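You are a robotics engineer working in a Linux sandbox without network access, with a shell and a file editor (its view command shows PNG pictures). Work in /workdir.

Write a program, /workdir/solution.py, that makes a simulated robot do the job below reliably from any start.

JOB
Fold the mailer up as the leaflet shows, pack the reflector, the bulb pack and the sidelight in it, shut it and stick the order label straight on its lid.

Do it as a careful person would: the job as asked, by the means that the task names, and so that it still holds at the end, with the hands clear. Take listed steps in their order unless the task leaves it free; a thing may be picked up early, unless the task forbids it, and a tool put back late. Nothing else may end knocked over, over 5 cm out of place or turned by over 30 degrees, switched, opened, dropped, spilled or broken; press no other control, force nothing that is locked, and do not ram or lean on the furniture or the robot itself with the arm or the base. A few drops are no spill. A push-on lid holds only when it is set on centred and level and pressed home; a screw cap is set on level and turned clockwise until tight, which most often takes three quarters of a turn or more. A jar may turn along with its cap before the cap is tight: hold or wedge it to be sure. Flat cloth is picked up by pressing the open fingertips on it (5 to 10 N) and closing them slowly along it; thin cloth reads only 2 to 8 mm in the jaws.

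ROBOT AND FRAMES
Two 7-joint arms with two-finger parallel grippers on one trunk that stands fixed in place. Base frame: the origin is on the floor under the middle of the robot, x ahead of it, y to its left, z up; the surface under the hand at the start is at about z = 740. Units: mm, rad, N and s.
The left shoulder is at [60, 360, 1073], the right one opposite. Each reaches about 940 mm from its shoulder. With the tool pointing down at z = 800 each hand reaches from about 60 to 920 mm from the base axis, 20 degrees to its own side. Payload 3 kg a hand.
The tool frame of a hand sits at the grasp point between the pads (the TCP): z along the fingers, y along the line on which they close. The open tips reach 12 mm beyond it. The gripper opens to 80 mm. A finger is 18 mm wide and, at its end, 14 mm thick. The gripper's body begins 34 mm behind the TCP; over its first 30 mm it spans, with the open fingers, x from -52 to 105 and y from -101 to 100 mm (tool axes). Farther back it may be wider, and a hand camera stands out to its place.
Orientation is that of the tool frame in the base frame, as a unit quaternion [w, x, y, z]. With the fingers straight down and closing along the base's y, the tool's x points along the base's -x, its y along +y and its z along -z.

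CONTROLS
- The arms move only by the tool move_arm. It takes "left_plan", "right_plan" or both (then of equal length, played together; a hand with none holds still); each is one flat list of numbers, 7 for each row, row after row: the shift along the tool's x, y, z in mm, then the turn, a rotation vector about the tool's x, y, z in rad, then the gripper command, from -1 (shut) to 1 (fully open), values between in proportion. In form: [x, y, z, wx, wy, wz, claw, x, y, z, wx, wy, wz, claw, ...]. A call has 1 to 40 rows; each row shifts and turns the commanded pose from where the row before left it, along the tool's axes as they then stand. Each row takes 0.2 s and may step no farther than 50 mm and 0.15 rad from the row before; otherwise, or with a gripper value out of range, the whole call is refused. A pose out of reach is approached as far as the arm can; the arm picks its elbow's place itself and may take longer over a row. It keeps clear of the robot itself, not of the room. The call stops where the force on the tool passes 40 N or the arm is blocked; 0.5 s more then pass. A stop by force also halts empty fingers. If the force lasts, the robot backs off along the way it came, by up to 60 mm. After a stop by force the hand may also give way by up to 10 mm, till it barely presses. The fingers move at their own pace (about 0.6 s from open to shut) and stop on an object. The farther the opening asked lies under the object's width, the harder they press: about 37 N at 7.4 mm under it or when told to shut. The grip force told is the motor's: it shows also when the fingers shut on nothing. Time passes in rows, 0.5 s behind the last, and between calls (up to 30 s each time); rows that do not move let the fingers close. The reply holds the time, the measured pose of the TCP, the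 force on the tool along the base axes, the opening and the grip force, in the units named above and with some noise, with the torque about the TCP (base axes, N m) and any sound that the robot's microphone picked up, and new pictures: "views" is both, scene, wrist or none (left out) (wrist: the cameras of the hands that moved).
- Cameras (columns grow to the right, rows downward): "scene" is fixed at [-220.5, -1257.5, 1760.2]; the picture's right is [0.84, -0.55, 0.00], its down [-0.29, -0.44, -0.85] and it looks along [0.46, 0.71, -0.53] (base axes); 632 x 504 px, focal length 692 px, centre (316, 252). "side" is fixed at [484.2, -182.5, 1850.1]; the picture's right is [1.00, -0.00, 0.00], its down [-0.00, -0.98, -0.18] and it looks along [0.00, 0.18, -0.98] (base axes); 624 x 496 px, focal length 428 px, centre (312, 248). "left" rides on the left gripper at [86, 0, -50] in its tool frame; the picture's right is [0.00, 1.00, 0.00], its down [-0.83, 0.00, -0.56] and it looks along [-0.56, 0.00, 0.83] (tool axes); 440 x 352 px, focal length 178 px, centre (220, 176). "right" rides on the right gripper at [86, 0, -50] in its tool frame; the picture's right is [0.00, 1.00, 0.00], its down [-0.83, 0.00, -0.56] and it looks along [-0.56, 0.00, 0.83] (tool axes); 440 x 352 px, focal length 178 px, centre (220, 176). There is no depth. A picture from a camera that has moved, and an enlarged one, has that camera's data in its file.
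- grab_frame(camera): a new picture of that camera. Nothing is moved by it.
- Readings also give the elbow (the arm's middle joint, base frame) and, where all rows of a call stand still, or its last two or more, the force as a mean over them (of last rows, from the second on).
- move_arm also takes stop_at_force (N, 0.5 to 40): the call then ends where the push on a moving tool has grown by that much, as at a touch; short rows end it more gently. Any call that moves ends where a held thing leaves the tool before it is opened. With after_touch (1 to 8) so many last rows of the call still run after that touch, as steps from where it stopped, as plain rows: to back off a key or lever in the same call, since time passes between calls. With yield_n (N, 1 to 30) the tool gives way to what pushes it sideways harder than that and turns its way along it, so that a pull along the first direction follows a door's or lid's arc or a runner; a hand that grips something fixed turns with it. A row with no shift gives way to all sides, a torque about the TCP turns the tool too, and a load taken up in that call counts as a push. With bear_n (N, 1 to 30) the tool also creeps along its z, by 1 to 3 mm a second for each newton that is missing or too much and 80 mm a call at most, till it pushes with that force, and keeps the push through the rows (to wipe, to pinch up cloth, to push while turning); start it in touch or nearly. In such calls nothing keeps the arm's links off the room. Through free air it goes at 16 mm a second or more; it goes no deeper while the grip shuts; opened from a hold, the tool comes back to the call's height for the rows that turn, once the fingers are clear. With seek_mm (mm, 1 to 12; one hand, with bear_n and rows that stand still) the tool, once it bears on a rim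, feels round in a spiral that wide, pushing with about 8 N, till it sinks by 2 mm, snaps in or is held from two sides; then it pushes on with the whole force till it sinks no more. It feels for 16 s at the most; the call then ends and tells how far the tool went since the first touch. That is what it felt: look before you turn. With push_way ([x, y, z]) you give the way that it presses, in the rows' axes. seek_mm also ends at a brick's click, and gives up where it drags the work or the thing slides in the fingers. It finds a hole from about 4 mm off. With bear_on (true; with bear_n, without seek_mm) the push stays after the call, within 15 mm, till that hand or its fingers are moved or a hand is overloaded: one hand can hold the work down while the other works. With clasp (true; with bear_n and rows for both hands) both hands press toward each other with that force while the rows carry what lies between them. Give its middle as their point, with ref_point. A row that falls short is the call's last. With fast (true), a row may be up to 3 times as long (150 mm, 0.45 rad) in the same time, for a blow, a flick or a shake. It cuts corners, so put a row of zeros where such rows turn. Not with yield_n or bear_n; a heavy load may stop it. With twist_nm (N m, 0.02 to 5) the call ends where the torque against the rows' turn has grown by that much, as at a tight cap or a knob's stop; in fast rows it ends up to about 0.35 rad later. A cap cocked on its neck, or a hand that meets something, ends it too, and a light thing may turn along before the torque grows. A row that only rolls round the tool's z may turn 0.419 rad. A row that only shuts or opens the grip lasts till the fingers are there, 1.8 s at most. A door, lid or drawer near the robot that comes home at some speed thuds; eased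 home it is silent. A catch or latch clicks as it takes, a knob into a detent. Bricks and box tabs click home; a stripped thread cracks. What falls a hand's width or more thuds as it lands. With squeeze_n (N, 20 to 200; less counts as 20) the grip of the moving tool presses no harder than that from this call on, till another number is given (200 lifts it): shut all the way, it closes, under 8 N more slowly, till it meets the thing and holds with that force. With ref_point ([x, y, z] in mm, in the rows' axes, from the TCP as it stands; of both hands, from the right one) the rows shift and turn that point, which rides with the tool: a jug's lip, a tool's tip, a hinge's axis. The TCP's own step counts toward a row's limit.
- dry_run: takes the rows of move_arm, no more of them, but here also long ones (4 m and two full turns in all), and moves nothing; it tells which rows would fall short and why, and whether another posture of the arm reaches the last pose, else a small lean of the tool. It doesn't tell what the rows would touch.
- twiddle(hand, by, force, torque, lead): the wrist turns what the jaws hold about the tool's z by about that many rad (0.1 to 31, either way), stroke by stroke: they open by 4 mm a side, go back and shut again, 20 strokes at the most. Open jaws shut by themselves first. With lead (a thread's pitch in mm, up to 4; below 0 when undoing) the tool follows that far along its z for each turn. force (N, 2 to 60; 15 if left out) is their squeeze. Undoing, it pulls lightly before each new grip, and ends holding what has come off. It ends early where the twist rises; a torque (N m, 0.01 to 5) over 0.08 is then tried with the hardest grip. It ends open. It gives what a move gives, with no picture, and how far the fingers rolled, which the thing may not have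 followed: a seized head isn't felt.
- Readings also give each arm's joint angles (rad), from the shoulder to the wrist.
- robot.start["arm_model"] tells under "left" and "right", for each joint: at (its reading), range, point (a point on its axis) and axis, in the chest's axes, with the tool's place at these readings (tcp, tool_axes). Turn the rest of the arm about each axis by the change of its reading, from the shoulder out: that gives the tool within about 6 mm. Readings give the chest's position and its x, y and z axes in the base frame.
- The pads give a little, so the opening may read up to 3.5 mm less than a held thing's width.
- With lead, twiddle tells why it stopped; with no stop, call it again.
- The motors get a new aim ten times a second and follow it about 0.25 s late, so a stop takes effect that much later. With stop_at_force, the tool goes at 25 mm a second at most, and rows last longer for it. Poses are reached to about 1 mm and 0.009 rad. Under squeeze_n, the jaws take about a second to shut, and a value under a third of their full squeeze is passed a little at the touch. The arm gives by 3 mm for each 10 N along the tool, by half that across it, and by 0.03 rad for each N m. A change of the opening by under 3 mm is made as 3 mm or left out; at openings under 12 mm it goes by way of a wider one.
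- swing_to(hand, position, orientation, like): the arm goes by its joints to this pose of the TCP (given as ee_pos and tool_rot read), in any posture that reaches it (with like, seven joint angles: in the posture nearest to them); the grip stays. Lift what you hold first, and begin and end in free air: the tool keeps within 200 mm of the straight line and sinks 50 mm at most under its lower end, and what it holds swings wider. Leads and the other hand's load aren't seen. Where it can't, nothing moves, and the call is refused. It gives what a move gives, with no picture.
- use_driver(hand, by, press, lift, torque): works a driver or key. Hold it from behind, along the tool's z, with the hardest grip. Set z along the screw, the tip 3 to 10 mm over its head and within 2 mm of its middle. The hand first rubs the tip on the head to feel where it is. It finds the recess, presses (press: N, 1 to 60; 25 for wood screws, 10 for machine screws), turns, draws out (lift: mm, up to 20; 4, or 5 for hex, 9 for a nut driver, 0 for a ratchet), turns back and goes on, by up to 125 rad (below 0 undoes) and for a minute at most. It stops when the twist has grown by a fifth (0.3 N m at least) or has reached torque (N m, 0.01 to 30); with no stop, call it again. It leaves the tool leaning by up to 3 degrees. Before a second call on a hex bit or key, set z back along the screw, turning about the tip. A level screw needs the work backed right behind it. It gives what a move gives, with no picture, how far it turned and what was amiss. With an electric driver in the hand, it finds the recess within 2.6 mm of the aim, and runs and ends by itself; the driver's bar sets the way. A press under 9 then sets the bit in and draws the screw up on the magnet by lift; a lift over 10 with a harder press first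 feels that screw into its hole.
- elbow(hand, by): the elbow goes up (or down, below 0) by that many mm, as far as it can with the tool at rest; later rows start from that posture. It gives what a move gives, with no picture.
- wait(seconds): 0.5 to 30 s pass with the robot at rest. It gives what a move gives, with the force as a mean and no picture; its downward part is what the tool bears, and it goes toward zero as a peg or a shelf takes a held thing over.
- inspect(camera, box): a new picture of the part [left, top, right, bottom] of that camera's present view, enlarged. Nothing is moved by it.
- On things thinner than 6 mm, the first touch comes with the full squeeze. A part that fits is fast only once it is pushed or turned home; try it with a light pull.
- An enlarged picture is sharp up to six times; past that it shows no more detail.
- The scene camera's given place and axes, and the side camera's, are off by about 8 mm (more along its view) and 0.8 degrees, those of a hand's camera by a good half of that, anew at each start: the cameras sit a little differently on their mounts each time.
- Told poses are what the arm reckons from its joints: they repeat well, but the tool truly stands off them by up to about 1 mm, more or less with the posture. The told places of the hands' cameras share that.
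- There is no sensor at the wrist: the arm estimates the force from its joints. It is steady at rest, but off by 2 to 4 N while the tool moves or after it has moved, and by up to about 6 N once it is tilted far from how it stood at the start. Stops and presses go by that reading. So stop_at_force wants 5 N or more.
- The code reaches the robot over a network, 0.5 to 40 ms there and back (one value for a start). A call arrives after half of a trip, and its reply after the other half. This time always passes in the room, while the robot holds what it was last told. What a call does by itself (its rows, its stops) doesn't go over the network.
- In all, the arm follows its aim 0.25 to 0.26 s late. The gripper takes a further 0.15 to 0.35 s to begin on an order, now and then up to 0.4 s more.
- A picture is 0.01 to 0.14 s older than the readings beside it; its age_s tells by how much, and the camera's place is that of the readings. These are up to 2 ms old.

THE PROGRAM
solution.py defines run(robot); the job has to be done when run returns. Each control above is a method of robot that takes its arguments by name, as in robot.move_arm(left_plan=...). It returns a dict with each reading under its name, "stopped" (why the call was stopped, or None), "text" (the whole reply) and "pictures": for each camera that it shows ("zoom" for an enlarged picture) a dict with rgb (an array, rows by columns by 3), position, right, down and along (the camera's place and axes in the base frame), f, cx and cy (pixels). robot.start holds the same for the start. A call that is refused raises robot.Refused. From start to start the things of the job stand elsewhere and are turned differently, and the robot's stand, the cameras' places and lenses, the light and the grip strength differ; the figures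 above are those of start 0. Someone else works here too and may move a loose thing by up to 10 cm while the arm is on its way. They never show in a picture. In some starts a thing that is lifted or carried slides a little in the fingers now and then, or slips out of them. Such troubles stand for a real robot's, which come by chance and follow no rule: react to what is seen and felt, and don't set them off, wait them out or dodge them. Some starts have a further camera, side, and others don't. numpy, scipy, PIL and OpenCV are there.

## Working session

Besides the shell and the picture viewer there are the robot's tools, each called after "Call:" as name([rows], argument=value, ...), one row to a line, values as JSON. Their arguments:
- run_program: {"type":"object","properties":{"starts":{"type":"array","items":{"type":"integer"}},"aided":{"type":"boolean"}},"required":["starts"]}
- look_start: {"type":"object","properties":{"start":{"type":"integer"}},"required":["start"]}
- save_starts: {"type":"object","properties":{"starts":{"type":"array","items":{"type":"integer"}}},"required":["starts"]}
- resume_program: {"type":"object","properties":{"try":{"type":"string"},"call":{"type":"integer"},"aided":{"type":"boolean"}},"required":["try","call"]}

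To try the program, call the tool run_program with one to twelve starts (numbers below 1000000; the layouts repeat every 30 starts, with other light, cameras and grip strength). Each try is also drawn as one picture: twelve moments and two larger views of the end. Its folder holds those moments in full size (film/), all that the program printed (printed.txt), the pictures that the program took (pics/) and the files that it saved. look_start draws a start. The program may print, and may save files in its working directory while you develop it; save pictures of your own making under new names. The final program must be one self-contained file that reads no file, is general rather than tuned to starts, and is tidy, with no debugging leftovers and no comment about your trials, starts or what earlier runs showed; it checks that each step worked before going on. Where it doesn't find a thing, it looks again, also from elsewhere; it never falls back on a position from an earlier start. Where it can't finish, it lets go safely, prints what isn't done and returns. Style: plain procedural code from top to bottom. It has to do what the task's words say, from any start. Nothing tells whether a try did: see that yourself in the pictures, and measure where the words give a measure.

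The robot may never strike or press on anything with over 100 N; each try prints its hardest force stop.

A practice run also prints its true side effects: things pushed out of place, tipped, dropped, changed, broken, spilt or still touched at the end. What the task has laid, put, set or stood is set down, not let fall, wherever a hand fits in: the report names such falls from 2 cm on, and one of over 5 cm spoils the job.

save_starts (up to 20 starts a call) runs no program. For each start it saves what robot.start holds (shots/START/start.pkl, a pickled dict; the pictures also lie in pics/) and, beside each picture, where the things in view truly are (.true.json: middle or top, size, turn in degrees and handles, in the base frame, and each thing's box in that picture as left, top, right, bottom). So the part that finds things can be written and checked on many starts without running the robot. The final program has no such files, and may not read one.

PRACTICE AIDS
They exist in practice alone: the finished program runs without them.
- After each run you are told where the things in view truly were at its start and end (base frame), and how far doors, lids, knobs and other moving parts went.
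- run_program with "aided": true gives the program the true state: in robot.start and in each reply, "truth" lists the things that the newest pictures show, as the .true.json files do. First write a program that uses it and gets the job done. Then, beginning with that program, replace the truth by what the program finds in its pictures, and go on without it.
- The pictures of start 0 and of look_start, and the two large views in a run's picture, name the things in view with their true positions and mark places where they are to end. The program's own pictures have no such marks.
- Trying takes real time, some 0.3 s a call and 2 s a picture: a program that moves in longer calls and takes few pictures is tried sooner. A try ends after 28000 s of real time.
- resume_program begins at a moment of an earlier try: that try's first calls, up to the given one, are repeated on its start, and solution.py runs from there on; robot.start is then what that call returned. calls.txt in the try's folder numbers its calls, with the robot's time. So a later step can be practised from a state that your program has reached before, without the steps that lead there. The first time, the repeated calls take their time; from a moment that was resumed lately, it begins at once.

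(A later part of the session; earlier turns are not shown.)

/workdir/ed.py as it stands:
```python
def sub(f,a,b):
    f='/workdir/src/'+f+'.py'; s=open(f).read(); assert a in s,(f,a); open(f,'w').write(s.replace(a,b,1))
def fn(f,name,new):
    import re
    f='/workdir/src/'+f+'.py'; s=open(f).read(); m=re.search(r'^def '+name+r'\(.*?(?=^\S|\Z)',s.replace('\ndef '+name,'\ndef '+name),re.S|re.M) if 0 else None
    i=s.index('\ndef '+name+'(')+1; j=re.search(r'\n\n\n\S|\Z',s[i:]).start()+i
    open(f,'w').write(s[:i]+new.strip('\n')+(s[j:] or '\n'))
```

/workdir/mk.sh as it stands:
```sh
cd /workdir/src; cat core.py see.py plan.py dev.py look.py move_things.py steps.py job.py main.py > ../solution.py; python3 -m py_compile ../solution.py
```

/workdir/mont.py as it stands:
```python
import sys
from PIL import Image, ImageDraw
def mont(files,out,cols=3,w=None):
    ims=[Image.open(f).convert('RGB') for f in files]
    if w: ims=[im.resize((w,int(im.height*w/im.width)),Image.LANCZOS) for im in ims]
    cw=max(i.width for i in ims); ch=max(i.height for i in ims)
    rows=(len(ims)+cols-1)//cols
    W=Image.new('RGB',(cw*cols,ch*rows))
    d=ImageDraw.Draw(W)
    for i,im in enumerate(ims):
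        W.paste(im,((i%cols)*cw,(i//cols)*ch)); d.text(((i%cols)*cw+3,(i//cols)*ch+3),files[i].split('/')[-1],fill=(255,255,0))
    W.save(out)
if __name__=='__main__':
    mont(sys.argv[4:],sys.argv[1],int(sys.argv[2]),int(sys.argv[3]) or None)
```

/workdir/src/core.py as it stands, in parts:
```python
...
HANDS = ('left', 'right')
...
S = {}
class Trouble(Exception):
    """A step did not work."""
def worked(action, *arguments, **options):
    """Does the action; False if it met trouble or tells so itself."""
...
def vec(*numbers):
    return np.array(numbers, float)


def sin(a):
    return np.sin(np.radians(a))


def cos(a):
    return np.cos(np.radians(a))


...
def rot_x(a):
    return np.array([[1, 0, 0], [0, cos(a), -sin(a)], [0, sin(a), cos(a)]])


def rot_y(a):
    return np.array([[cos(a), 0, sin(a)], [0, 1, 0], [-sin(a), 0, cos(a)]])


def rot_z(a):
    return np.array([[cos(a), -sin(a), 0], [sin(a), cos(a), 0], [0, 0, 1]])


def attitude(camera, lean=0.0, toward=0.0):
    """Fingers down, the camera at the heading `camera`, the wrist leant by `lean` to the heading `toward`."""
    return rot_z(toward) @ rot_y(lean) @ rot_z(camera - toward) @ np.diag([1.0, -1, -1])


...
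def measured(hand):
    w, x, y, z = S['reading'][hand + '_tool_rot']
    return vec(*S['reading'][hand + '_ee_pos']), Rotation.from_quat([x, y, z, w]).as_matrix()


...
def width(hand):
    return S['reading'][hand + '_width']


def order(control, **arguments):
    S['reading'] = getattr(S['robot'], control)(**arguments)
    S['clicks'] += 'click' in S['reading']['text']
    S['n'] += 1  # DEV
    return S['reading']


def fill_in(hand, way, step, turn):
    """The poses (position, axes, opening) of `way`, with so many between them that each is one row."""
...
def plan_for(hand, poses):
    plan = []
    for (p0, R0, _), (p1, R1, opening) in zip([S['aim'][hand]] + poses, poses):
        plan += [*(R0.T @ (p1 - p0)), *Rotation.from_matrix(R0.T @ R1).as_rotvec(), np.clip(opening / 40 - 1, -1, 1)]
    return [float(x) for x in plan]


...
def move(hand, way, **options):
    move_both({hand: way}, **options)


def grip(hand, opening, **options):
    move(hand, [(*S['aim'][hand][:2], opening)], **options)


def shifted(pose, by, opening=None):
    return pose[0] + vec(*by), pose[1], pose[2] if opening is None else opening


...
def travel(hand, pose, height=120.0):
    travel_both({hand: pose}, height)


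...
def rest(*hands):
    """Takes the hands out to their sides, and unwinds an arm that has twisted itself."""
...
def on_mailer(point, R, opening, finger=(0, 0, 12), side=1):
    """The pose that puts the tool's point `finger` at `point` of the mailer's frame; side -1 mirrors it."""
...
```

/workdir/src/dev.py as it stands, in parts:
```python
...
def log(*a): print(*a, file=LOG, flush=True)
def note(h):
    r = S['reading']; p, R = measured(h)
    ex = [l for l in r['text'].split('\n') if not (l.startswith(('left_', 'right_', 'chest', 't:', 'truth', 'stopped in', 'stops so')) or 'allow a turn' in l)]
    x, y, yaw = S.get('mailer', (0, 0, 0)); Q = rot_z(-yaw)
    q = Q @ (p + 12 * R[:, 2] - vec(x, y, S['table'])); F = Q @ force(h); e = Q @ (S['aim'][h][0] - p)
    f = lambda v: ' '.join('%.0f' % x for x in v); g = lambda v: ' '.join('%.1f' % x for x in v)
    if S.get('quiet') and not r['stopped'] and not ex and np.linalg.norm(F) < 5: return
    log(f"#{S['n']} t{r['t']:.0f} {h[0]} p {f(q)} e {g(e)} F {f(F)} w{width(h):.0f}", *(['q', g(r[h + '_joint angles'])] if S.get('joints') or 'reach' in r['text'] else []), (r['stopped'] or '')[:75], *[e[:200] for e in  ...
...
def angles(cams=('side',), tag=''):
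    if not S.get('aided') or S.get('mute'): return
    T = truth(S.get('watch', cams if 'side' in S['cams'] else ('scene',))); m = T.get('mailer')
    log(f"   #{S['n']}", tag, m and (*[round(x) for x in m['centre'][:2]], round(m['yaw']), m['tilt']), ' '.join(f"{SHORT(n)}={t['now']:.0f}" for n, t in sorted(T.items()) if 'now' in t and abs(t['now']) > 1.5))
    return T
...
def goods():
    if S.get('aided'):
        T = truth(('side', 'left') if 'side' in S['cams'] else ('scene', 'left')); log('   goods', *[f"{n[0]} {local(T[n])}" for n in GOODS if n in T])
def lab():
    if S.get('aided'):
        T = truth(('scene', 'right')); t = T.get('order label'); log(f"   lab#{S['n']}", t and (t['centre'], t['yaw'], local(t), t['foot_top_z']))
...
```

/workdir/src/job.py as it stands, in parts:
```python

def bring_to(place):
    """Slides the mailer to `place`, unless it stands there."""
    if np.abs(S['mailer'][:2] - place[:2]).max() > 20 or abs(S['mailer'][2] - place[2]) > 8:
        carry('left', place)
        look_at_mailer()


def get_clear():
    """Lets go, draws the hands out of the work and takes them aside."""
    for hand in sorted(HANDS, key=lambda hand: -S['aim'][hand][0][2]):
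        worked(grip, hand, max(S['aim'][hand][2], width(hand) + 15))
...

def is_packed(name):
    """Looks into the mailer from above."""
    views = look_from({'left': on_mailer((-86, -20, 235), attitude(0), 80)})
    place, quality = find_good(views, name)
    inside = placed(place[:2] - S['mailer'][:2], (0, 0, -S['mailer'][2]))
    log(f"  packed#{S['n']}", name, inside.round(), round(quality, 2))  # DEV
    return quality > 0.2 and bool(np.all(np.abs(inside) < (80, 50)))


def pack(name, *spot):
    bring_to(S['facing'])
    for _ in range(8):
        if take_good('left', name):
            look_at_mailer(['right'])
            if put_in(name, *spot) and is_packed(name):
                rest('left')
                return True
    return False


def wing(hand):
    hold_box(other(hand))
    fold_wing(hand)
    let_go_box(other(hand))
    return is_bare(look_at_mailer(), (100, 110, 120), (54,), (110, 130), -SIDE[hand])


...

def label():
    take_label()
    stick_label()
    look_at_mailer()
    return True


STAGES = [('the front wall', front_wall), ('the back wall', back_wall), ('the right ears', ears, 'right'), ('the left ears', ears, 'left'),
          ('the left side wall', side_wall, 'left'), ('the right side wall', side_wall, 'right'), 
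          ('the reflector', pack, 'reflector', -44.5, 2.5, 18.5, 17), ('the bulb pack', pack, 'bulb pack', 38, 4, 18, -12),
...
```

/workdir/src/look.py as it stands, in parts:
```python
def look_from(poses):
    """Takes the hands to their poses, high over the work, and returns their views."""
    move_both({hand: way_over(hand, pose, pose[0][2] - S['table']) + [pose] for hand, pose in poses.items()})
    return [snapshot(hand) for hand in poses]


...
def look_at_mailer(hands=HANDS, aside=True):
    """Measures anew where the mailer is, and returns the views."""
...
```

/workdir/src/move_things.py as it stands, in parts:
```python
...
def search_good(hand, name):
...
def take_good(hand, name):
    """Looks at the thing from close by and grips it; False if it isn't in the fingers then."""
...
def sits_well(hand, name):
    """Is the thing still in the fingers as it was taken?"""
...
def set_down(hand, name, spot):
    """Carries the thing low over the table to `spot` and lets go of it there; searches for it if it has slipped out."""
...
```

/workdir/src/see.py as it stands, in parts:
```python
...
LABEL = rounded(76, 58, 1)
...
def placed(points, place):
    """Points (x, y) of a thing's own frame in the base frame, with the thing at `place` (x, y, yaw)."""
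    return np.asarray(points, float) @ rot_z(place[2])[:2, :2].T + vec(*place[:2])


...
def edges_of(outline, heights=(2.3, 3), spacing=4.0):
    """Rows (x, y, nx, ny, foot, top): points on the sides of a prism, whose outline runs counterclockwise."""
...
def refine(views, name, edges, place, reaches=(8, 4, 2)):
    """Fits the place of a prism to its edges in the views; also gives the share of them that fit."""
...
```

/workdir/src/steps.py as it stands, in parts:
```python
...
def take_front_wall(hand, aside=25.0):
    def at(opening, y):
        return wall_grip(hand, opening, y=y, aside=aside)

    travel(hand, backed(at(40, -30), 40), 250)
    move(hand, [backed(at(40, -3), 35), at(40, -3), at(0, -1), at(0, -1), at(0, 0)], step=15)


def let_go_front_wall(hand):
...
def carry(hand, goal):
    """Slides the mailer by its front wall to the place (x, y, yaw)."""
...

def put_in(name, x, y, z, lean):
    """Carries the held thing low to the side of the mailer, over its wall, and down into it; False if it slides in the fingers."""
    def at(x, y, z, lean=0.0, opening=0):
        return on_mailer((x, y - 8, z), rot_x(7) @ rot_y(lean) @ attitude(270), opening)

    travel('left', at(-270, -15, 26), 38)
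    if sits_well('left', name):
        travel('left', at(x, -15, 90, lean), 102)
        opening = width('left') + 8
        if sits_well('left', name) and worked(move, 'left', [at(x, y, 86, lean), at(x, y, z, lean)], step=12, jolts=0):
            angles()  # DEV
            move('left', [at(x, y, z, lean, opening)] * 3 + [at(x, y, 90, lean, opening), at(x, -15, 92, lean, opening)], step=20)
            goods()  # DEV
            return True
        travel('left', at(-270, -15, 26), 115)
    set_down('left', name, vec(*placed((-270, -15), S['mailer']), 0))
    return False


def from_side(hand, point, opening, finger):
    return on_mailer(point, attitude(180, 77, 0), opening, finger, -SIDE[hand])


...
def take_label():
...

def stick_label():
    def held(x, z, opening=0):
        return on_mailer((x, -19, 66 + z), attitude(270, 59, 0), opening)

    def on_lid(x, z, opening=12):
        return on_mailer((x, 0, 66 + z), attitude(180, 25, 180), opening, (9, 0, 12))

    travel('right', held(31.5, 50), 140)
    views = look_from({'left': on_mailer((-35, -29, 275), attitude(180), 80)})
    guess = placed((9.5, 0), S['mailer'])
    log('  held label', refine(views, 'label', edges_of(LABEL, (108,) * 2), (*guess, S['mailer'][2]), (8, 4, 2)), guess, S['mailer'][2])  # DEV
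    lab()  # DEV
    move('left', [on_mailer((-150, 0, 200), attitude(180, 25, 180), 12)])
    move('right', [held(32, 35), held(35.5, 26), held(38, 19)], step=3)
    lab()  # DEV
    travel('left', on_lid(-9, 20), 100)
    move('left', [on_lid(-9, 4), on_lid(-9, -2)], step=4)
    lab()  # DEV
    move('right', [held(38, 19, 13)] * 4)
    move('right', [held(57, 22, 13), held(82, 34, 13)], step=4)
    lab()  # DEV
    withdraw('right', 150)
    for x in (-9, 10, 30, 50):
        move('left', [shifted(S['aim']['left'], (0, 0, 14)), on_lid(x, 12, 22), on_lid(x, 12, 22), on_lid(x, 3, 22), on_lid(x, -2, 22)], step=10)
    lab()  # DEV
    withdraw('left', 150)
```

Call:
run_program(starts=[5,9,14], aided=true)

```text
start 5: the program ran to its end; ended at 853 s after 453 calls; force stops 1, the hardest at 40 N; side effects: none; picture: runs/074_start5/film.png
truly, at the start (base frame, mm): mailer middle [736.0, -32.0, 741.0], turned 77.0 degrees; reflector middle [559.0, 216.0, 748.0], turned -66.0 degrees; mailer inside top [732.0, -31.0, 743.0], turned 77.0 degrees; bulb pack middle [654.0, 229.0, 748.0], turned -29.0 degrees; sidelight middle [648.0, 339.0, 748.0], turned -18.0 degrees; order label middle [519.0, -300.0, 816.0], turned -99.0 degrees; label feeder middle [573.0, -308.0, 777.0], turned -99.0 degrees; mailer left back ear middle [632.0, -119.0, 741.0], turned to 0.0 degrees (shut 90.0, open 0.0); mailer left lid wing middle [553.0, -93.0, 741.0], turned to 0.0 degrees (shut 90.0, open 0.0); mailer left inner wall middle [694.0, -216.0, 741.0], turned to -0.0 degrees (shut 90.0, open 0.0); mailer left wall top middle [701.0, -183.0, 741.0], turned to -0.0 degrees (shut 90.0, open 0.0); mailer left outer wall middle [709.0, -149.0, 741.0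], turned to -0.0 degrees (shut 90.0, open 0.0); mailer lid middle [576.0, 5.0, 741.0], turned to -0.0 degrees (shut 90.0, open 0.0); mailer back wall middle [655.0, -13.0, 741.0], turned to -0.0 degrees (shut 90.0, open 0.0); mailer left front ear middle [791.0, -155.0, 741.0], turned to -0.0 degrees (shut 90.0, open 0.0); mailer tuck flap middle [500.0, 22.0, 741.0], turned to -0.0 degrees (shut 90.0, open 0.0)
truly, at the end (base frame, mm): order label middle [572.0, 130.0, 804.0], turned -89.0 degrees; label feeder middle [573.0, -308.0, 777.0], turned -99.0 degrees; mailer right wall top middle [572.0, 65.0, 805.0], turned to 86.1 degrees (shut 90.0, open 0.0); mailer left wall top middle [571.0, 235.0, 804.0], turned to 94.7 degrees (shut 90.0, open 0.0); mailer right outer wall middle [572.0, 61.0, 773.0], turned to 89.6 degrees (shut 90.0, open 0.0); mailer left outer wall middle [571.0, 239.0, 773.0], turned to 89.6 degrees (shut 90.0, open 0.0); mailer right inner wall middle [572.0, 69.0, 774.0], turned to 93.2 degrees (shut 90.0, open 0.0); mailer left inner wall middle [571.0, 231.0, 773.0], turned to 84.6 degrees (shut 90.0, open 0.0); mailer left lid wing middle [573.0, 226.0, 779.0], turned to 93.8 degrees (shut 90.0, open 0.0); mailer lid middle [572.0, 150.0, 802.0], turned to 91.5 degrees (shut 90.0, open 0.0); mailer front wall middle [520.0, 150.0, 773.0], turned to 89.3 degrees (shut 90.0, open 0.0); mailer back wall middle [622.0, 150.0, 773.0], turned to 91.1 degrees (shut 90.0, open 0.0)
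truly, parts that move: mailer left back ear turns from 90 (shut) to 0 (open) degrees: 0 at the start, 0 to 133 on the way, 89.5 at the end; mailer left lid wing turns from 90 (shut) to 0 (open) degrees: 0 at the start, 0 to 159.8 on the way, 93.8 at the end; mailer left inner wall turns from 90 (shut) to 0 (open) degrees: -0 at the start, -0 to 112.5 on the way, 84.6 at the end; mailer left wall top turns from 90 (shut) to 0 (open) degrees: -0 at the start, -0.5 to 97.9 on the way, 94.7 at the end; mailer left outer wall turns from 90 (shut) to 0 (open) degrees: -0 at the start, -2.4 to 90.5 on the way, 89.6 at the end; mailer lid turns from 90 (shut) to 0 (open) degrees: -0 at the start, -0 to 91.5 on the way, 91.5 at the end; mailer back wall turns from 90 (shut) to 0 (open) degrees: -0 at the start, -0 to 108.1 on the way, 91.1 at the end; mailer left front ear turns from 90 (shut) to 0 (open) degrees: -0 at the start, -20.8 to 155 on the way, 89.4 at the end

start 9: the program ran to its end; ended at 849 s after 441 calls; force stops 0; side effects: none; picture: runs/074_start9/film.png
truly, at the start (base frame, mm): mailer middle [402.0, -63.0, 741.0], turned -112.0 degrees; reflector middle [281.0, 283.0, 748.0], turned -68.0 degrees; mailer inside top [406.0, -64.0, 743.0], turned -112.0 degrees; bulb pack middle [515.0, 328.0, 748.0], turned -128.0 degrees; sidelight middle [400.0, 285.0, 748.0], turned 153.0 degrees; order label middle [424.0, -430.0, 816.0], turned -84.0 degrees; mailer lid middle [554.0, -126.0, 741.0], turned to -0.0 degrees (shut 90.0, open 0.0); mailer back wall middle [479.0, -95.0, 741.0], turned to -0.0 degrees (shut 90.0, open 0.0); mailer right lid wing middle [516.0, -218.0, 741.0], turned to 0.0 degrees (shut 90.0, open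 0.0); mailer right back ear middle [436.0, -193.0, 741.0], turned to 0.0 degrees (shut 90.0, open 0.0); mailer tuck flap middle [626.0, -155.0, 741.0], turned to -0.0 degrees (shut 90.0, open 0.0); mailer left lid wing middle [592.0, -33.0, 741.0], turned to 0.0 degrees (shut 90.0, open 0.0); mailer left back ear middle [518.0, 5.0, 741.0], turned to 0.0 degrees (shut 90.0, open 0.0); mailer right outer wall middle [356.0, -174.0, 741.0], turned to -0.0 degrees (shut 90.0, open 0.0); mailer right wall top middle [343.0, -206.0, 741.0], turned to -0.0 degrees (shut 90.0, open 0.0); mailer left inner wall middle [474.0, 112.0, 741.0], turned to -0.0 degrees (shut 90.0, open 0.0)
truly, at the end (base frame, mm): order label middle [498.0, 7.0, 804.0], turned -86.0 degrees; label feeder middle [478.0, -425.0, 777.0], turned -84.0 degrees; mailer right wall top middle [500.0, -57.0, 804.0], turned to 90.6 degrees (shut 90.0, open 0.0); mailer left wall top middle [493.0, 113.0, 804.0], turned to 94.8 degrees (shut 90.0, open 0.0); mailer right outer wall middle [500.0, -60.0, 773.0], turned to 89.6 degrees (shut 90.0, open 0.0); mailer left outer wall middle [493.0, 117.0, 773.0], turned to 89.6 degrees (shut 90.0, open 0.0); mailer right lid wing middle [501.0, -49.0, 779.0], turned to 89.0 degrees (shut 90.0, open 0.0); mailer right inner wall middle [500.0, -53.0, 774.0], turned to 88.7 degrees (shut 90.0, open 0.0); mailer left lid wing middle [495.0, 104.0, 779.0], turned to 93.2 degrees (shut 90.0, open 0.0); mailer left inner wall middle [494.0, 109.0, 773.0], turned to 84.5 degrees (shut 90.0, open 0.0); mailer lid middle [497.0, 28.0, 802.0], turned to 91.5 degrees (shut 90.0, open 0.0); mailer front wall middle [445.0, 26.0, 773.0], turned to 89.3 degrees (shut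 90.0, open 0.0); mailer back wall middle [547.0, 30.0, 773.0], turned to 91.1 degrees (shut 90.0, open 0.0); leaflet middle [799.0, -65.0, 873.0], turned -90.0 degrees
truly, parts that move: mailer lid turns from 90 (shut) to 0 (open) degrees: -0 at the start, -2.1 to 91.5 on the way, 91.5 at the end; mailer back wall turns from 90 (shut) to 0 (open) degrees: -0 at the start, -0 to 135.6 on the way, 91.1 at the end; mailer right lid wing turns from 90 (shut) to 0 (open) degrees: 0 at the start, 0 to 148.2 on the way, 89 at the end; mailer right back ear turns from 90 (shut) to 0 (open) degrees: 0 at the start, -1.6 to 136.2 on the way, 89.4 at the end; mailer tuck flap turns from 90 (shut) to 0 (open) degrees: -0 at the start, -0.1 to 137.8 on the way, 88.1 at the end; mailer left lid wing turns from 90 (shut) to 0 (open) degrees: 0 at the start, -0.1 to 156.6 on the way, 93.2 at the end; mailer left back ear turns from 90 (shut) to 0 (open) degrees: 0 at the start, -1.6 to 138.8 on the way, 89.5 at the end; mailer right outer wall turns from 90 (shut) to 0 (open) degrees: -0 at the start, -0 to 90.4 on the way, 89.6 at the end

start 14: the program ran to its end; ended at 826 s after 434 calls; force stops 1, the hardest at 40 N; side effects: none; picture: runs/074_start14/film.png
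truly, at the start (base frame, mm): mailer middle [422.0, -136.0, 741.0], turned 14.0 degrees; reflector middle [491.0, 263.0, 748.0], turned -117.0 degrees; mailer inside top [421.0, -132.0, 743.0], turned 14.0 degrees; bulb pack middle [568.0, 80.0, 748.0], turned 176.0 degrees; sidelight middle [398.0, 197.0, 748.0], turned -158.0 degrees; order label middle [354.0, -568.0, 816.0], turned -75.0 degrees; mailer front wall middle [441.0, -216.0, 741.0], turned to 0.0 degrees (shut 90.0, open 0.0); mailer left front ear middle [337.0, -241.0, 741.0], turned to -0.0 degrees (shut 90.0, open 0.0); mailer right front ear middle [545.0, -190.0, 741.0], turned to -0.0 degrees (shut 90.0, open 0.0); mailer left outer wall middle [305.0, -165.0, 741.0], turned to -0.0 degrees (shut 90.0, open 0.0); label feeder middle [406.0, -554.0, 777.0], turned -75.0 degrees; mailer left wall top middle [271.0, -173.0, 741.0], turned to -0.0 degrees (shut 90.0, open 0.0); mailer right outer wall middle [538.0, -108.0, 741.0], turned to -0.0 degrees (shut 90.0, open 0.0); mailer left inner wall middle [238.0, -181.0, 741.0], turned to -0.0 degrees (shut 90.0, open 0.0); mailer right wall top middle [572.0, -99.0, 741.0], turned to -0.0 degrees (shut 90.0, open 0.0); mailer back wall middle [402.0, -55.0, 741.0], turned to -0.0 degrees (shut 90.0, open 0.0)
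truly, at the end (base frame, mm): order label middle [502.0, -15.0, 804.0], turned -88.0 degrees; mailer left wall top middle [499.0, 90.0, 804.0], turned to 94.8 degrees (shut 90.0, open 0.0); mailer right wall top middle [503.0, -80.0, 804.0], turned to 92.8 degrees (shut 90.0, open 0.0); label feeder middle [406.0, -554.0, 777.0], turned -75.0 degrees; mailer left outer wall middle [499.0, 93.0, 773.0], turned to 89.6 degrees (shut 90.0, open 0.0); mailer right outer wall middle [503.0, -84.0, 773.0], turned to 89.6 degrees (shut 90.0, open 0.0); mailer right lid wing middle [504.0, -72.0, 779.0], turned to 89.0 degrees (shut 90.0, open 0.0); mailer left lid wing middle [500.0, 81.0, 779.0], turned to 92.5 degrees (shut 90.0, open 0.0); mailer left inner wall middle [499.0, 86.0, 773.0], turned to 84.6 degrees (shut 90.0, open 0.0); mailer right inner wall middle [503.0, -77.0, 774.0], turned to 86.5 degrees (shut 90.0, open 0.0); mailer lid middle [501.0, 5.0, 802.0], turned to 91.5 degrees (shut 90.0, open 0.0); leaflet middle [796.0, -127.0, 873.0], turned -95.0 degrees; mailer front wall middle [449.0, 4.0, 773.0], turned to 89.3 degrees (shut 90.0, open 0.0)
truly, parts that move: mailer front wall turns from 90 (shut) to 0 (open) degrees: 0 at the start, -0.1 to 144.2 on the way, 89.3 at the end; mailer left front ear turns from 90 (shut) to 0 (open) degrees: -0 at the start, -21.5 to 157.4 on the way, 89.4 at the end; mailer right front ear turns from 90 (shut) to 0 (open) degrees: -0 at the start, -21.5 to 153.3 on the way, 89.4 at the end; mailer left outer wall turns from 90 (shut) to 0 (open) degrees: -0 at the start, -5.3 to 90.5 on the way, 89.6 at the end; mailer left wall top turns from 90 (shut) to 0 (open) degrees: -0 at the start, -0.4 to 96.6 on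 the way, 94.8 at the end; mailer right outer wall turns from 90 (shut) to 0 (open) degrees: -0 at the start, -0 to 90.4 on the way, 89.6 at the end; mailer left inner wall turns from 90 (shut) to 0 (open) degrees: -0 at the start, -0 to 118.6 on the way, 84.6 at the end; mailer right wall top turns from 90 (shut) to 0 (open) degrees: -0 at the start, -0 to 98.3 on the way, 92.8 at the end
```

```bash
cd /workdir; cat > tmp/brief.sh <<'E'
# brief logs of the latest run: sh tmp/brief.sh [extra regex] [start]
k=$(ls /workdir/runs | tail -1 | cut -d_ -f1)
for d in /workdir/runs/${k}_start${2:-*}; do echo "== $d"; grep -E "TROUBLE|False|unwind|stopped|reach|thud|search${1:+|$1}" $d/log.txt | sed 's/stopped in row/STOP/; s/the force on the tool passed its limit/force/; s/; the commanded p.*//; s/out of reach, approached as far as the arm can/OOR/; s/array//g; s/np.float64//g' | cut -c1-${W:-170}; done
E
sh tmp/brief.sh "in hand|packed|goods|lab|pried|home|bare.* 0\.[0-8]"
```

```text
== /workdir/runs/074_start14
[ 421.02 -135.7    13.74] {'left': ([ 3.59, -3.22,  3.08,  0.11, -0.07, -0.17]), 'right': ([ 1.13,  1.65,  2.2 ,  0.26, -0.23, -0.14])} near 204.0 end 448.0 far 688.0 {'r
#75 t134 l p 40 331 1 e 0.2 -0.9 -1.8 F 1 -0 -1 w80 STOP 4 (left hand): force at 40 
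#75 t134 r p -35 176 9 e -1.5 -0.3 -5.6 F -1 -0 2 w40 STOP 4 (left hand): force at 40 
  unwind left [-1.96  0.63  2.08  2.47 -0.62  1.1   0.52]
   tab#187 pried [90.4, 82.8, 97.6] X 81.9 z 1.5 tip 87.4 30.1 w13.1 [-0. -2.  4.] T-0.90 g40 clicks 1 box -1
   tab#191 home [89.5, 89.8, 89.6] X 80.7 z 0.8 tip 84.8 22.0 w15.2 [-1. -3. 11.] T-0.13 g0 clicks 1 box -1
   tab#227 pried [90.4, 82.8, 97.6] X 81.9 z 1.5 tip 86.9 30.6 w12.9 [ 2. -0.  7.] T1.18 g39 clicks 2 box -0
#228 t497 r p 87 -6 31 e 1.4 -0.0 -4.4 F 1 0 1 w18 q 1.4 0.6 -0.7 2.3 0.3 0.4 0.5  right hand OOR: row 1 (row 1: the arm can't take that pose from this posture; short by 
   tab#231 home [89.6, 93.4, 86.0] X 80.7 z 0.4 tip 84.8 21.8 w15.6 [ 2. -5. 20.] T-0.19 g1 clicks 2 box 1
   in hand#250 reflector [-7.3 -1.1 -0.7] 0.66 34.0
   in hand#252 reflector [-7.3 -1.4 -0.5] 0.71 34.0
   goods r (([-45.,   4.,  11.]), 88, 0) b (([-270.,  198.,    8.]), -90, 0) s (([-389.,   48.,    8.]), -91, 0)
  packed#259 reflector [-47.   5.] 0.89
  unwind left [ 2.35  0.43 -2.33  2.5   0.37  0.98 -0.26]
   in hand#272 bulb pack [-5.4 -2.2  0.9] 0.47 42.0
   in hand#274 bulb pack [-5.1 -1.8  0.5] 0.45 42.0
   goods r (([-44.,   4.,  11.]), 88, 0) b (([38.,  7., 11.]), -90, 0) s (([-388.,   48.,    8.]), -91, 0)
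  packed#281 bulb pack [30.  9.] 0.28
  unwind left [ 2.34  0.45 -2.33  2.5   0.38  0.99 -0.25]
#293 t594 l p -272 -21 26 e 2.3 -1.6 0.4 F -0 -1 -1 w0 STOP 6 (left hand): the held thing left the tool
#293 t594 r p 339 -2 278 e 1.1 0.2 0.0 F 1 -1 1 w80 STOP 6 (left hand): the held thing left the tool
   in hand#295 sidelight [-8.  0.  0.] 0.0 0.0
  search sidelight [528. 352.   0.] 0.829653
   in hand#308 sidelight [-6.6 -1.  -1. ] 0.78 33.6
   in hand#310 sidelight [-6.7 -1.1 -1. ] 0.77 33.6
   goods r (([-44.,   4.,  11.]), 89, 0) b (([38.,  8., 11.]), -89, 0) s (([-5.,  6., 11.]), -91, 0)
  packed#317 sidelight [-6.  5.] 0.81
  unwind left [ 2.36  0.42 -2.35  2.49  0.36  0.99 -0.25]
  unwind right [ 1.45 -1.02 -1.2   2.43 -0.94  1.38  0.78]
  label#396 [ 354.4 -567.8  -74.7] [ 1.1  0.2 -0. ] 1.0
   lab#401 ([353.0, -567.0, 822.0], -75.0, (([ 569., -161.,   82.]), 14, 0), [815.0, 829.0])
   lab#404 ([354.0, -572.0, 861.0], -74.0, (([ 574., -160.,  121.]), 15, 35), [840.0, 883.0])
  held label (([499.32,  -2.49, -86.98]), (0.640625)) [500.9   -3.86] -88.66277615470287
   lab#409 ([501.0, -8.0, 843.0], -88.0, (([ 14.,   0., 103.]), 1, 36), [821.0, 865.0])
   lab#413 ([502.0, -11.0, 819.0], -88.0, (([17.,  1., 79.]), 1, 21), [804.0, 834.0])
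   lab#417 ([502.0, -11.0, 819.0], -88.0, (([17.,  1., 79.]), 1, 35), [804.0, 834.0])
   lab#421 ([501.0, -15.0, 804.0], -88.0, (([21., -0., 64.]), 1, 3), [802.0, 806.0])
   lab#428 ([502.0, -15.0, 804.0], -88.0, (([21.,  1., 64.]), 1, 3), [802.0, 806.0])
STAGE the label True
SAVE the label n=434 {'folded': {'left wall', 'back wall', 'lid', 'front wall', 'right wall'}, 'mailer': [500.97, 5.01, -88.64]}
== /workdir/runs/074_start5
[736.32 -31.81  77.01] {'left': ([ 3.44,  1.44, -2.51,  0.23, -0.74,  0.11]), 'right': ([ 3.32, -2.39,  4.83,  0.81, -0.13, -0.35])} near 452.0 end 648.0 far 1000.0 {'ref
#121 t224 l p -28 204 74 e -4.9 -12.8 0.5 F -1 0 1 w12 STOP 28 (right hand): force at 4
#121 t224 r p -188 1 5 e -0.5 -1.1 -7.6 F -1 -0 2 w66 STOP 28 (right hand): force at 4
  unwind left [-2.02  0.63  2.09  2.48 -0.62  1.09  0.48]
  unwind left [-2.35  0.48  2.12  2.43 -0.48  1.03  0.08]
   tab#221 pried [90.4, 81.1, 99.2] X 81.8 z 1.7 tip 88.7 29.2 w13.7 [ 0. -3.  3.] T-0.73 g22 clicks 1 box -2
   tab#225 home [90.4, 89.2, 90.2] X 80.7 z 0.7 tip 84.7 21.9 w14.4 [-2. -4. 12.] T-0.19 g0 clicks 1 box -1
   tab#261 pried [90.4, 81.4, 99.0] X 81.9 z 1.7 tip 88.0 29.7 w13.7 [-1. -0.  1.] T0.38 g22 clicks 2 box 1
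   tab#265 home [89.9, 85.5, 93.8] X 80.6 z 1.3 tip 84.6 21.8 w14.4 [-1. -4.  7.] T-0.27 g0 clicks 2 box 0
  unwind right [ 2.45  0.39 -2.14  2.4   0.4   1.    0.06]
   in hand#285 reflector [-6.9  0.1 -0.1] 0.85 34.6
   in hand#287 reflector [-7.  -0.1  0. ] 0.81 34.6
   goods r (([-45.,   3.,  11.]), 89, 0) b (([-381.,  143.,    8.]), 91, 0) s (([-277.,  205.,    8.]), 89, 0)
  packed#294 reflector [-46.   3.] 0.95
  unwind left [ 2.02  0.35 -2.33  2.45  0.31  0.97 -0.52]
   in hand#307 bulb pack [-6.6  0.1 -0. ] 0.74 42.6
   in hand#309 bulb pack [-6.3 -0.2 -0.1] 0.74 42.6
   goods r (([-45.,   3.,  11.]), 89, 0) b (([38.,  5., 11.]), 90, 0) s (([-276.,  205.,    8.]), 89, 0)
  packed#316 bulb pack [54. 16.] 0.35
   in hand#328 sidelight [-7.8  0.3 -1.3] 0.73 33.8
   in hand#330 sidelight [-7.9 -0.4 -1. ] 0.7 33.8
   goods r (([-45.,   3.,  11.]), 89, 0) b (([38.,  5., 11.]), 90, 0) s (([-6.,  4., 11.]), 88, 0)
  packed#337 sidelight [-10.   3.] 0.67
#396 t784 l p -83 -9 75 e -1.2 -0.8 -5.2 F 2 -2 5 w44 STOP 6 (right hand): the held thing left the tool; the commanded 
#396 t784 r p 12 -28 80 e -0.1 0.7 -1.2 F -1 1 1 w44 STOP 6 (right hand): the held thing left the tool; the commanded 
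  label#415 [ 519.5 -300.2  -98.6] [-0.2 -0.8  0.2] 1.0
   lab#420 ([520.0, -298.0, 822.0], -99.0, (([448., -51.,  82.]), -9, 0), [815.0, 829.0])
   lab#423 ([519.0, -303.0, 862.0], -99.0, (([453., -52., 122.]), -9, 35), [840.0, 884.0])
  held label (([570.75, 142.32, -89.81]), (0.578125)) [572.04 140.71] -90.08903120940136
   lab#428 ([571.0, 137.0, 843.0], -90.0, (([ 13.,  -1., 103.]), 0, 35), [821.0, 864.0])
   lab#432 ([572.0, 135.0, 819.0], -90.0, (([15., -0., 79.]), 0, 21), [804.0, 833.0])
   lab#436 ([572.0, 134.0, 819.0], -90.0, (([16., -0., 79.]), 0, 36), [803.0, 834.0])
   lab#440 ([572.0, 130.0, 804.0], -89.0, (([20., -0., 64.]), 1, 3), [802.0, 806.0])
   lab#447 ([572.0, 130.0, 804.0], -89.0, (([20., -0., 64.]), 1, 3), [802.0, 806.0])
STAGE the label True
SAVE the label n=453 {'folded': {'front wall', 'right wall', 'lid', 'left wall', 'back wall'}, 'mailer': [572.36, 150.05, -90.04]}
== /workdir/runs/074_start9
[ 402.21  -63.78 -112.23] {'left': ([ 1.96, -2.94,  4.85,  0.45, -0.11,  0.1 ]), 'right': ([  0.58,   2.77, -11.68,   0.09,  -1.06,  -0.02])} near 204.0 end 596.0 far 708
#38 t58 l p -661 -242 289 e -0.3 0.2 -0.6 F 2 -0 0 w80 STOP 15 (right hand): the held thing left the tool; the commanded
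#38 t58 r p -281 -165 23 e -0.7 4.1 0.6 F 1 -3 -1 w24 STOP 15 (right hand): the held thing left the tool; the commanded
  search reflector [348. 268.  40.] 0.92820513
  unwind left [-2.01  0.62  2.08  2.47 -0.61  1.1   0.47]
   tab#210 pried [90.4, 80.9, 99.5] X 81.9 z 1.7 tip 87.4 29.6 w13.2 [ 1. -2.  5.] T-0.52 g36 clicks 1 box -0
   tab#214 home [89.9, 89.7, 89.7] X 80.7 z 0.8 tip 84.3 21.9 w14.8 [ 1. -1. 14.] T0.29 g0 clicks 1 box 1
   tab#250 pried [90.4, 81.8, 98.7] X 82.0 z 1.6 tip 87.9 29.9 w13.2 [-1. -3.  3.] T0.93 g36 clicks 2 box 1
   tab#254 home [89.8, 89.8, 89.6] X 80.7 z 0.8 tip 85.1 22.2 w15.2 [ 0. -5. 10.] T0.01 g0 clicks 2 box 1
  unwind right [ 1.21 -0.6  -1.05  2.47 -0.59  1.08  0.55]
   in hand#274 reflector [-5.7 -0.9  0.9] 0.41 34.0
   in hand#276 reflector [-4.9 -1.   0.3] 0.55 34.0
   goods r (([-46.,   4.,  11.]), -92, 0) b (([-320.,   89.,    8.]), -92, 0) s (([-370.,  -91.,    8.]), -93, 0)
  packed#283 reflector [-46.   2.] 0.95
  unwind left [ 2.3   0.43 -2.33  2.5   0.37  0.99 -0.29]
   in hand#296 bulb pack [-5.6 -0.9  0.2] 0.44 42.0
   in hand#298 bulb pack [-5.6 -0.5  0.1] 0.45 42.0
   goods r (([-45.,   3.,  11.]), -91, 0) b (([38.,  5., 11.]), -90, 0) s (([-369.,  -96.,    8.]), -92, 0)
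  packed#305 bulb pack [43.  3.] 0.33
  unwind left [ 2.33  0.42 -2.36  2.49  0.35  0.99 -0.28]
   in hand#318 sidelight [-6.6 -0.  -1.4] 0.72 33.6
   in hand#320 sidelight [-6.7 -0.1 -1.3] 0.72 33.6
   goods r (([-45.,   3.,  11.]), -91, 0) b (([38.,  5., 11.]), -90, 0) s (([-7.,  6., 11.]), -92, 0)
  packed#327 sidelight [-9.  4.] 0.76
  label#403 [ 424.9 -431.3  -83.8] [-0.3  0.6  0.1] 1.0
   lab#408 ([424.0, -429.0, 822.0], -84.0, (([454., -90.,  82.]), 4, 0), [815.0, 828.0])
   lab#411 ([425.0, -435.0, 860.0], -83.0, (([460., -90., 120.]), 5, 35), [838.0, 883.0])
  held label (([496.86,  18.96, -85.18]), (0.640625)) [497.85  18.81] -87.87084813320921
   lab#416 ([498.0, 14.0, 841.0], -87.0, (([ 14.,  -0., 101.]), 1, 36), [818.0, 864.0])
   lab#420 ([498.0, 12.0, 819.0], -87.0, (([16., -0., 79.]), 1, 22), [803.0, 835.0])
   lab#424 ([498.0, 12.0, 818.0], -88.0, (([16., -0., 78.]), 0, 35), [803.0, 834.0])
   lab#428 ([498.0, 7.0, 804.0], -86.0, (([21., -0., 64.]), 2, 3), [803.0, 806.0])
   lab#435 ([498.0, 7.0, 804.0], -86.0, (([21., -0., 64.]), 2, 3), [802.0, 806.0])
STAGE the label True
SAVE the label n=441 {'folded': {'back wall', 'left wall', 'front wall', 'right wall', 'lid'}, 'mailer': [497.5, 28.15, -87.79]}
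```

View /workdir/runs/074_start9/film.png

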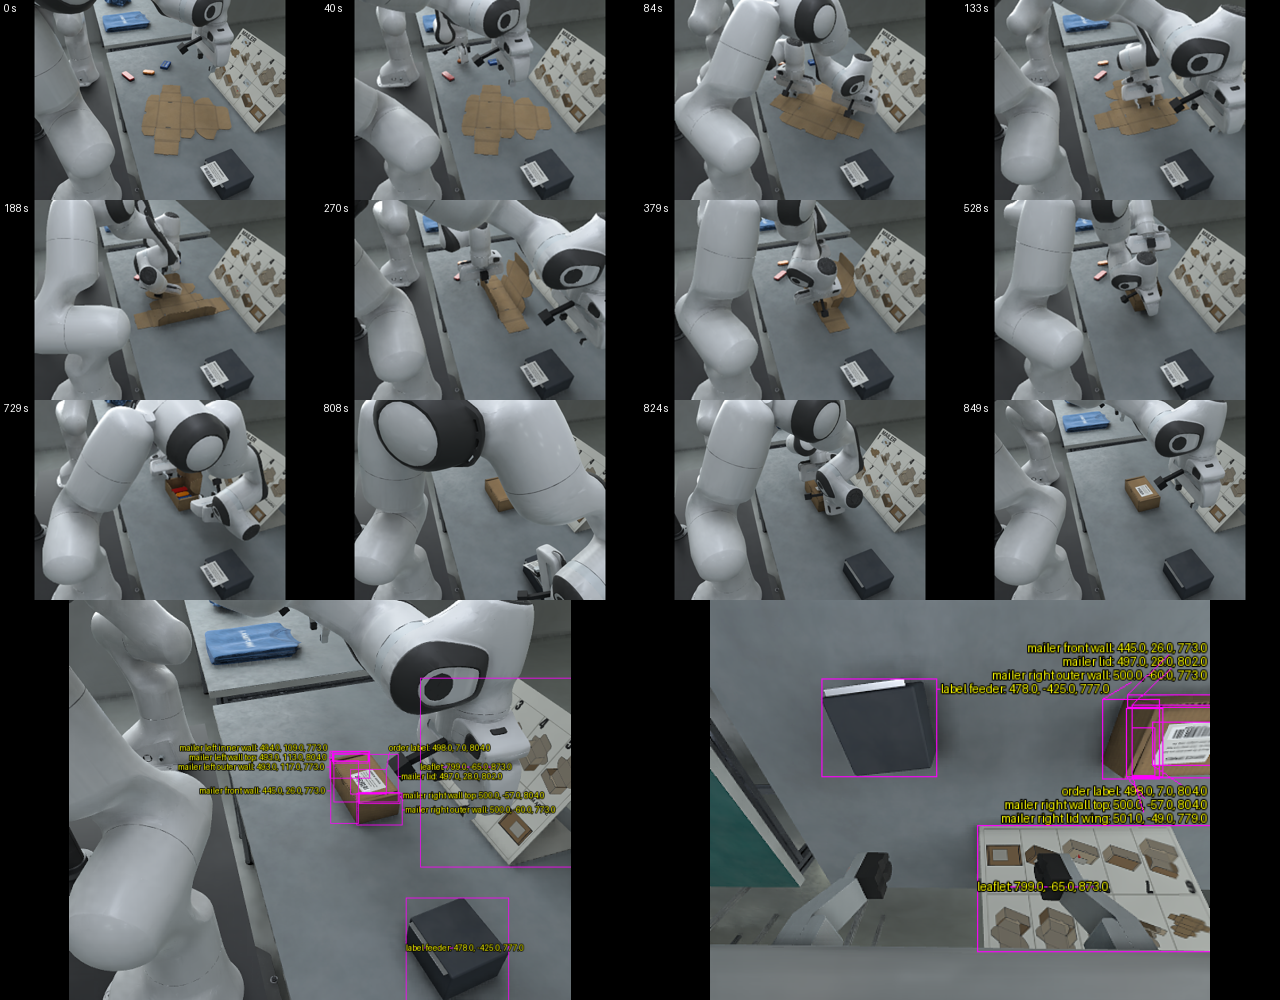

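```bash
cd /workdir; P=runs/074_start14/pics; ls $P | grep "png" | grep -v side | tail -36 | tr '\n' ' '
```

```text
320_left.png 322_left.png 329_left.png 333_right.png 337_left.png 340_left.png 343_left.png 347_right.png 351_left.png 353_left.png 358_left.png 360_left.png 379_left.png 380_right.png 399_left.png 400_right.png 436_left.png 437_right.png 443_right.png 447_scene.png 448_right.png 450_scene.png 451_right.png 454_left.png 455_scene.png 456_right.png 459_scene.png 460_right.png 463_scene.png 464_right.png 467_scene.png 468_right.png 474_scene.png 475_right.png 478_left.png 479_right.png 
```

```bash
cd /workdir; P=runs/074_start14/pics; python3 mont.py /tmp/m.png 3 440 $P/329_left.png $P/360_left.png $P/443_right.png $P/454_left.png $P/456_right.png $P/479_right.png
```

```text
(no output)
```

View /tmp/m.png

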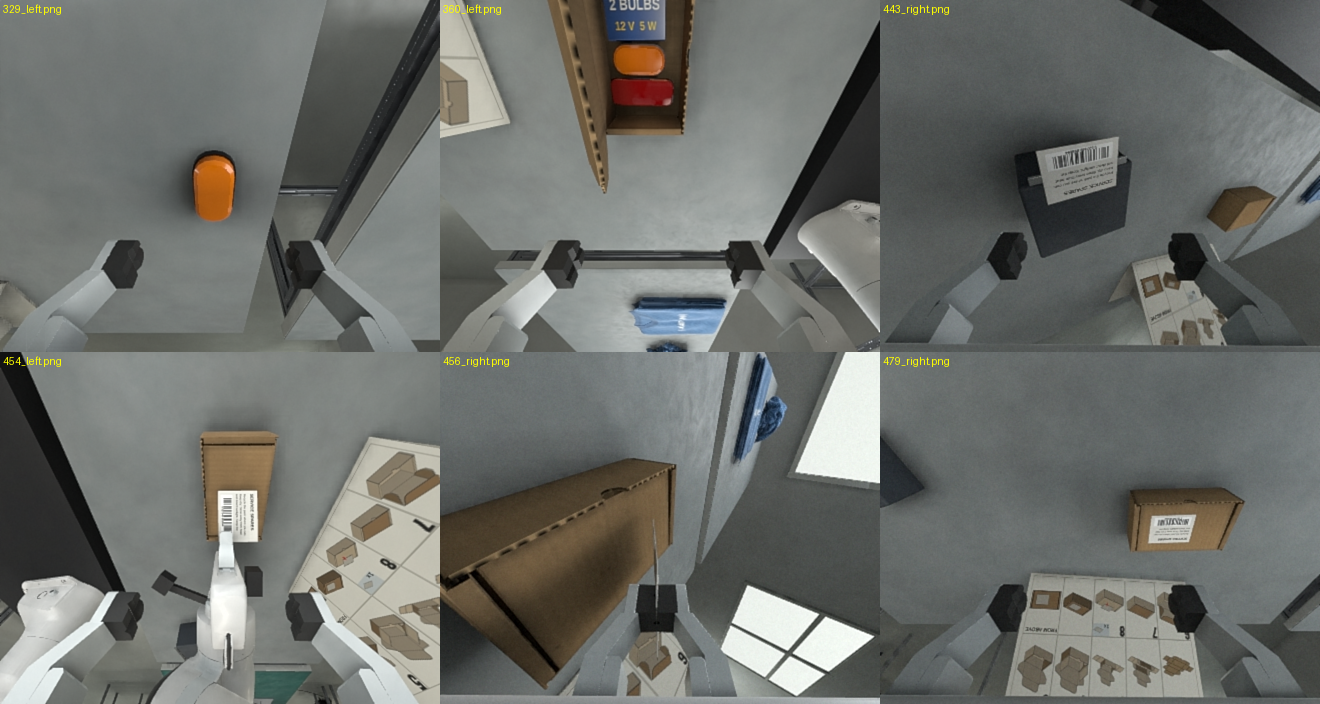

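```bash
cd /workdir; python3 - <<'E'
from ed import *
sub('core','''def grip(hand, opening''','''def lower(hand, pose):
    """Goes slowly to `pose`, or as far as a light touch."""
    order('move_arm', **{hand + '_plan': plan_for(hand, fill_in(hand, [pose], 5, 0.1))}, stop_at_force=10)
    note(hand)  # DEV
    S['aim'] = {either: (*measured(either), S['aim'][either][2]) for either in HANDS} if S['reading']['stopped'] else {**S['aim'], hand: pose}


def grip(hand, opening''')
fn('steps','put_in','''
def put_in(name, x, y, z, lean):
    """Carries the held thing low to the side of the mailer, over its wall and down into it, unless it slides in the fingers."""
    def at(x, y, z, lean=0.0, opening=0):
        return on_mailer((x, y - 8, z), rot_x(7) @ rot_y(lean) @ attitude(270), opening)

    travel('left', at(-270, -15, 26), 38)
    if sits_well('left', name):
        travel('left', at(x, -18, 88, lean), 100)
        opening = width('left') + 8
        if sits_well('left', name) and worked(move, 'left', [at(x, y, 82, lean), at(x, y, z + 22, lean)], step=20, jolts=0):
            lower('left', at(x, y, z, lean))
            angles()  # DEV
            move('left', [shifted(S['aim']['left'], (0, 0, 0), opening)] * 3 + [at(x, y, 80, lean, opening), at(x, -25, 92, lean, opening)], step=20)
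            goods()  # DEV
            travel('left', at(-270, -25, 92, 0, 80), 104)
            S['goods'][name] = vec(*placed((x, y), S['mailer']), 0)
            S['goods'][name] = search_good('left', name)
            return
        travel('left', at(-270, -15, 26), 115)
    set_down('left', name, vec(*placed((-270, -15), S['mailer']), 0))
''')
s=open('src/job.py').read()
i=s.index("def is_packed"); j=s.index("def wing"); s=s[:i]+'''def is_packed(name):
    inside = placed(S['goods'][name][:2] - S['mailer'][:2], (0, 0, -S['mailer'][2]))
    log(f"  packed#{S['n']}", name, inside.round())  # DEV
    return bool(np.all(np.abs(inside) < (80, 50)))


def pack(name, *spot):
    for _ in range(8):
        if take_good('left', name):
            look_at_mailer(['right'])
            put_in(name, *spot)
        if is_packed(name):
            rest('left')
            return True
    return False


'''+s[j:]
open('src/job.py','w').write(s)
fn('job','bring_to','''
def bring_to(place):
    """Slides the mailer to `place`, unless it stands there."""
    for _ in range(3):
        if np.abs(S['mailer'][:2] - place[:2]).max() < 20 and abs(S['mailer'][2] - place[2]) < 8:
            return
        carry('left', place)
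        look_at_mailer()
    raise Trouble('the mailer could not be slid to its place')
''')
fn('job','label','''
def label():
    take_label()
    stick_label()
    wanted = vec(*placed((20, 0), S['mailer']), S['mailer'][2])
    place, share = refine(look_at_mailer(), 'label', edges_of(LABEL, (64, 64)), wanted, (14, 6, 3))
    log('  label fit', (place - wanted).round(1), round(share, 2))  # DEV
    return bool(share > 0.3 and abs(place[2] - S['mailer'][2]) < 6)
''')
s=open('src/steps.py').read()
i=s.index("def stick_label"); j=s.index("    move('left', [on_mailer((-150, 0, 200)"); s=s[:i]+'''def held_label_error():
    """Where the label hangs over the lid, and where it should hang; it slopes down from the fingers."""
    edges = edges_of(LABEL * (cos(35), 1), (103, 103))
    edges[:, 4:] += edges[:, :1] * sin(35) / cos(35)
    wanted = vec(*placed((13, 0), S['mailer']), S['mailer'][2])
    seen, share = refine(look_from({'left': on_mailer((-35, -29, 275), attitude(180), 80)}), 'label', edges, wanted, (16, 8, 4, 2))
    log('  held label', (seen - wanted).round(1), round(share, 2))  # DEV
    if share < 0.3:
        raise Trouble('the label is not in the fingers')
    return seen, wanted


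def stick_label():
    def held(x, z, opening=0):
        p, R, _ = on_mailer((x, -19, 66 + z), attitude(270, 59, 0), opening)
        turn = rot_z(wanted[2] - seen[2])
        return turn @ (p - vec(*seen[:2], 0)) + vec(*wanted[:2], 0), turn @ R, opening

    def on_lid(x, z, opening=12):
        return on_mailer((x, 0, 66 + z), attitude(180, 25, 180), opening, (9, 0, 12))

    seen = wanted = np.zeros(3)
    travel('right', held(31.5, 50), 140)
    seen, wanted = held_label_error()
    lab()  # DEV
'''+s[j:]
s=s.replace("move('right', [held(32, 35), held(35.5, 26)","move('right', [held(31.5, 50), held(32, 35), held(35.5, 26)")
s=s.replace("at(0, -1), at(0, -1), at(0, 0)], step=15)\n","at(0, -1), at(0, -1), at(0, 0)], step=15)\n    log('   wall width', width(hand))  # DEV\n")
open('src/steps.py','w').write(s)
E
sh mk.sh; grep -n "def search_good" -A14 src/move_things.py
```

```text
19:def search_good(hand, name):
20-    x, y, _ = S['goods'][name]
21-    for camera, height in ((180, 250), (100, 300)):
22-        views = look_from({hand: (vec(np.clip(x, 420, 720), min(y, 380), S['table'] + height), attitude(camera * SIDE[hand]), 80)})
23-        place, quality = find_good(views, name)
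24-        log('  search', name, place, quality)  # DEV
25-        if quality > 0.4:
26-            return refine(views, name, good_edges(name), place)[0]
27-    place, quality = find_good(look_around([hand]), name)
28-    if quality < 0.3:
29-        raise Trouble(f'the {name} was not found')
30-    return place
31-
32-
33-def take_good(hand, name):
```

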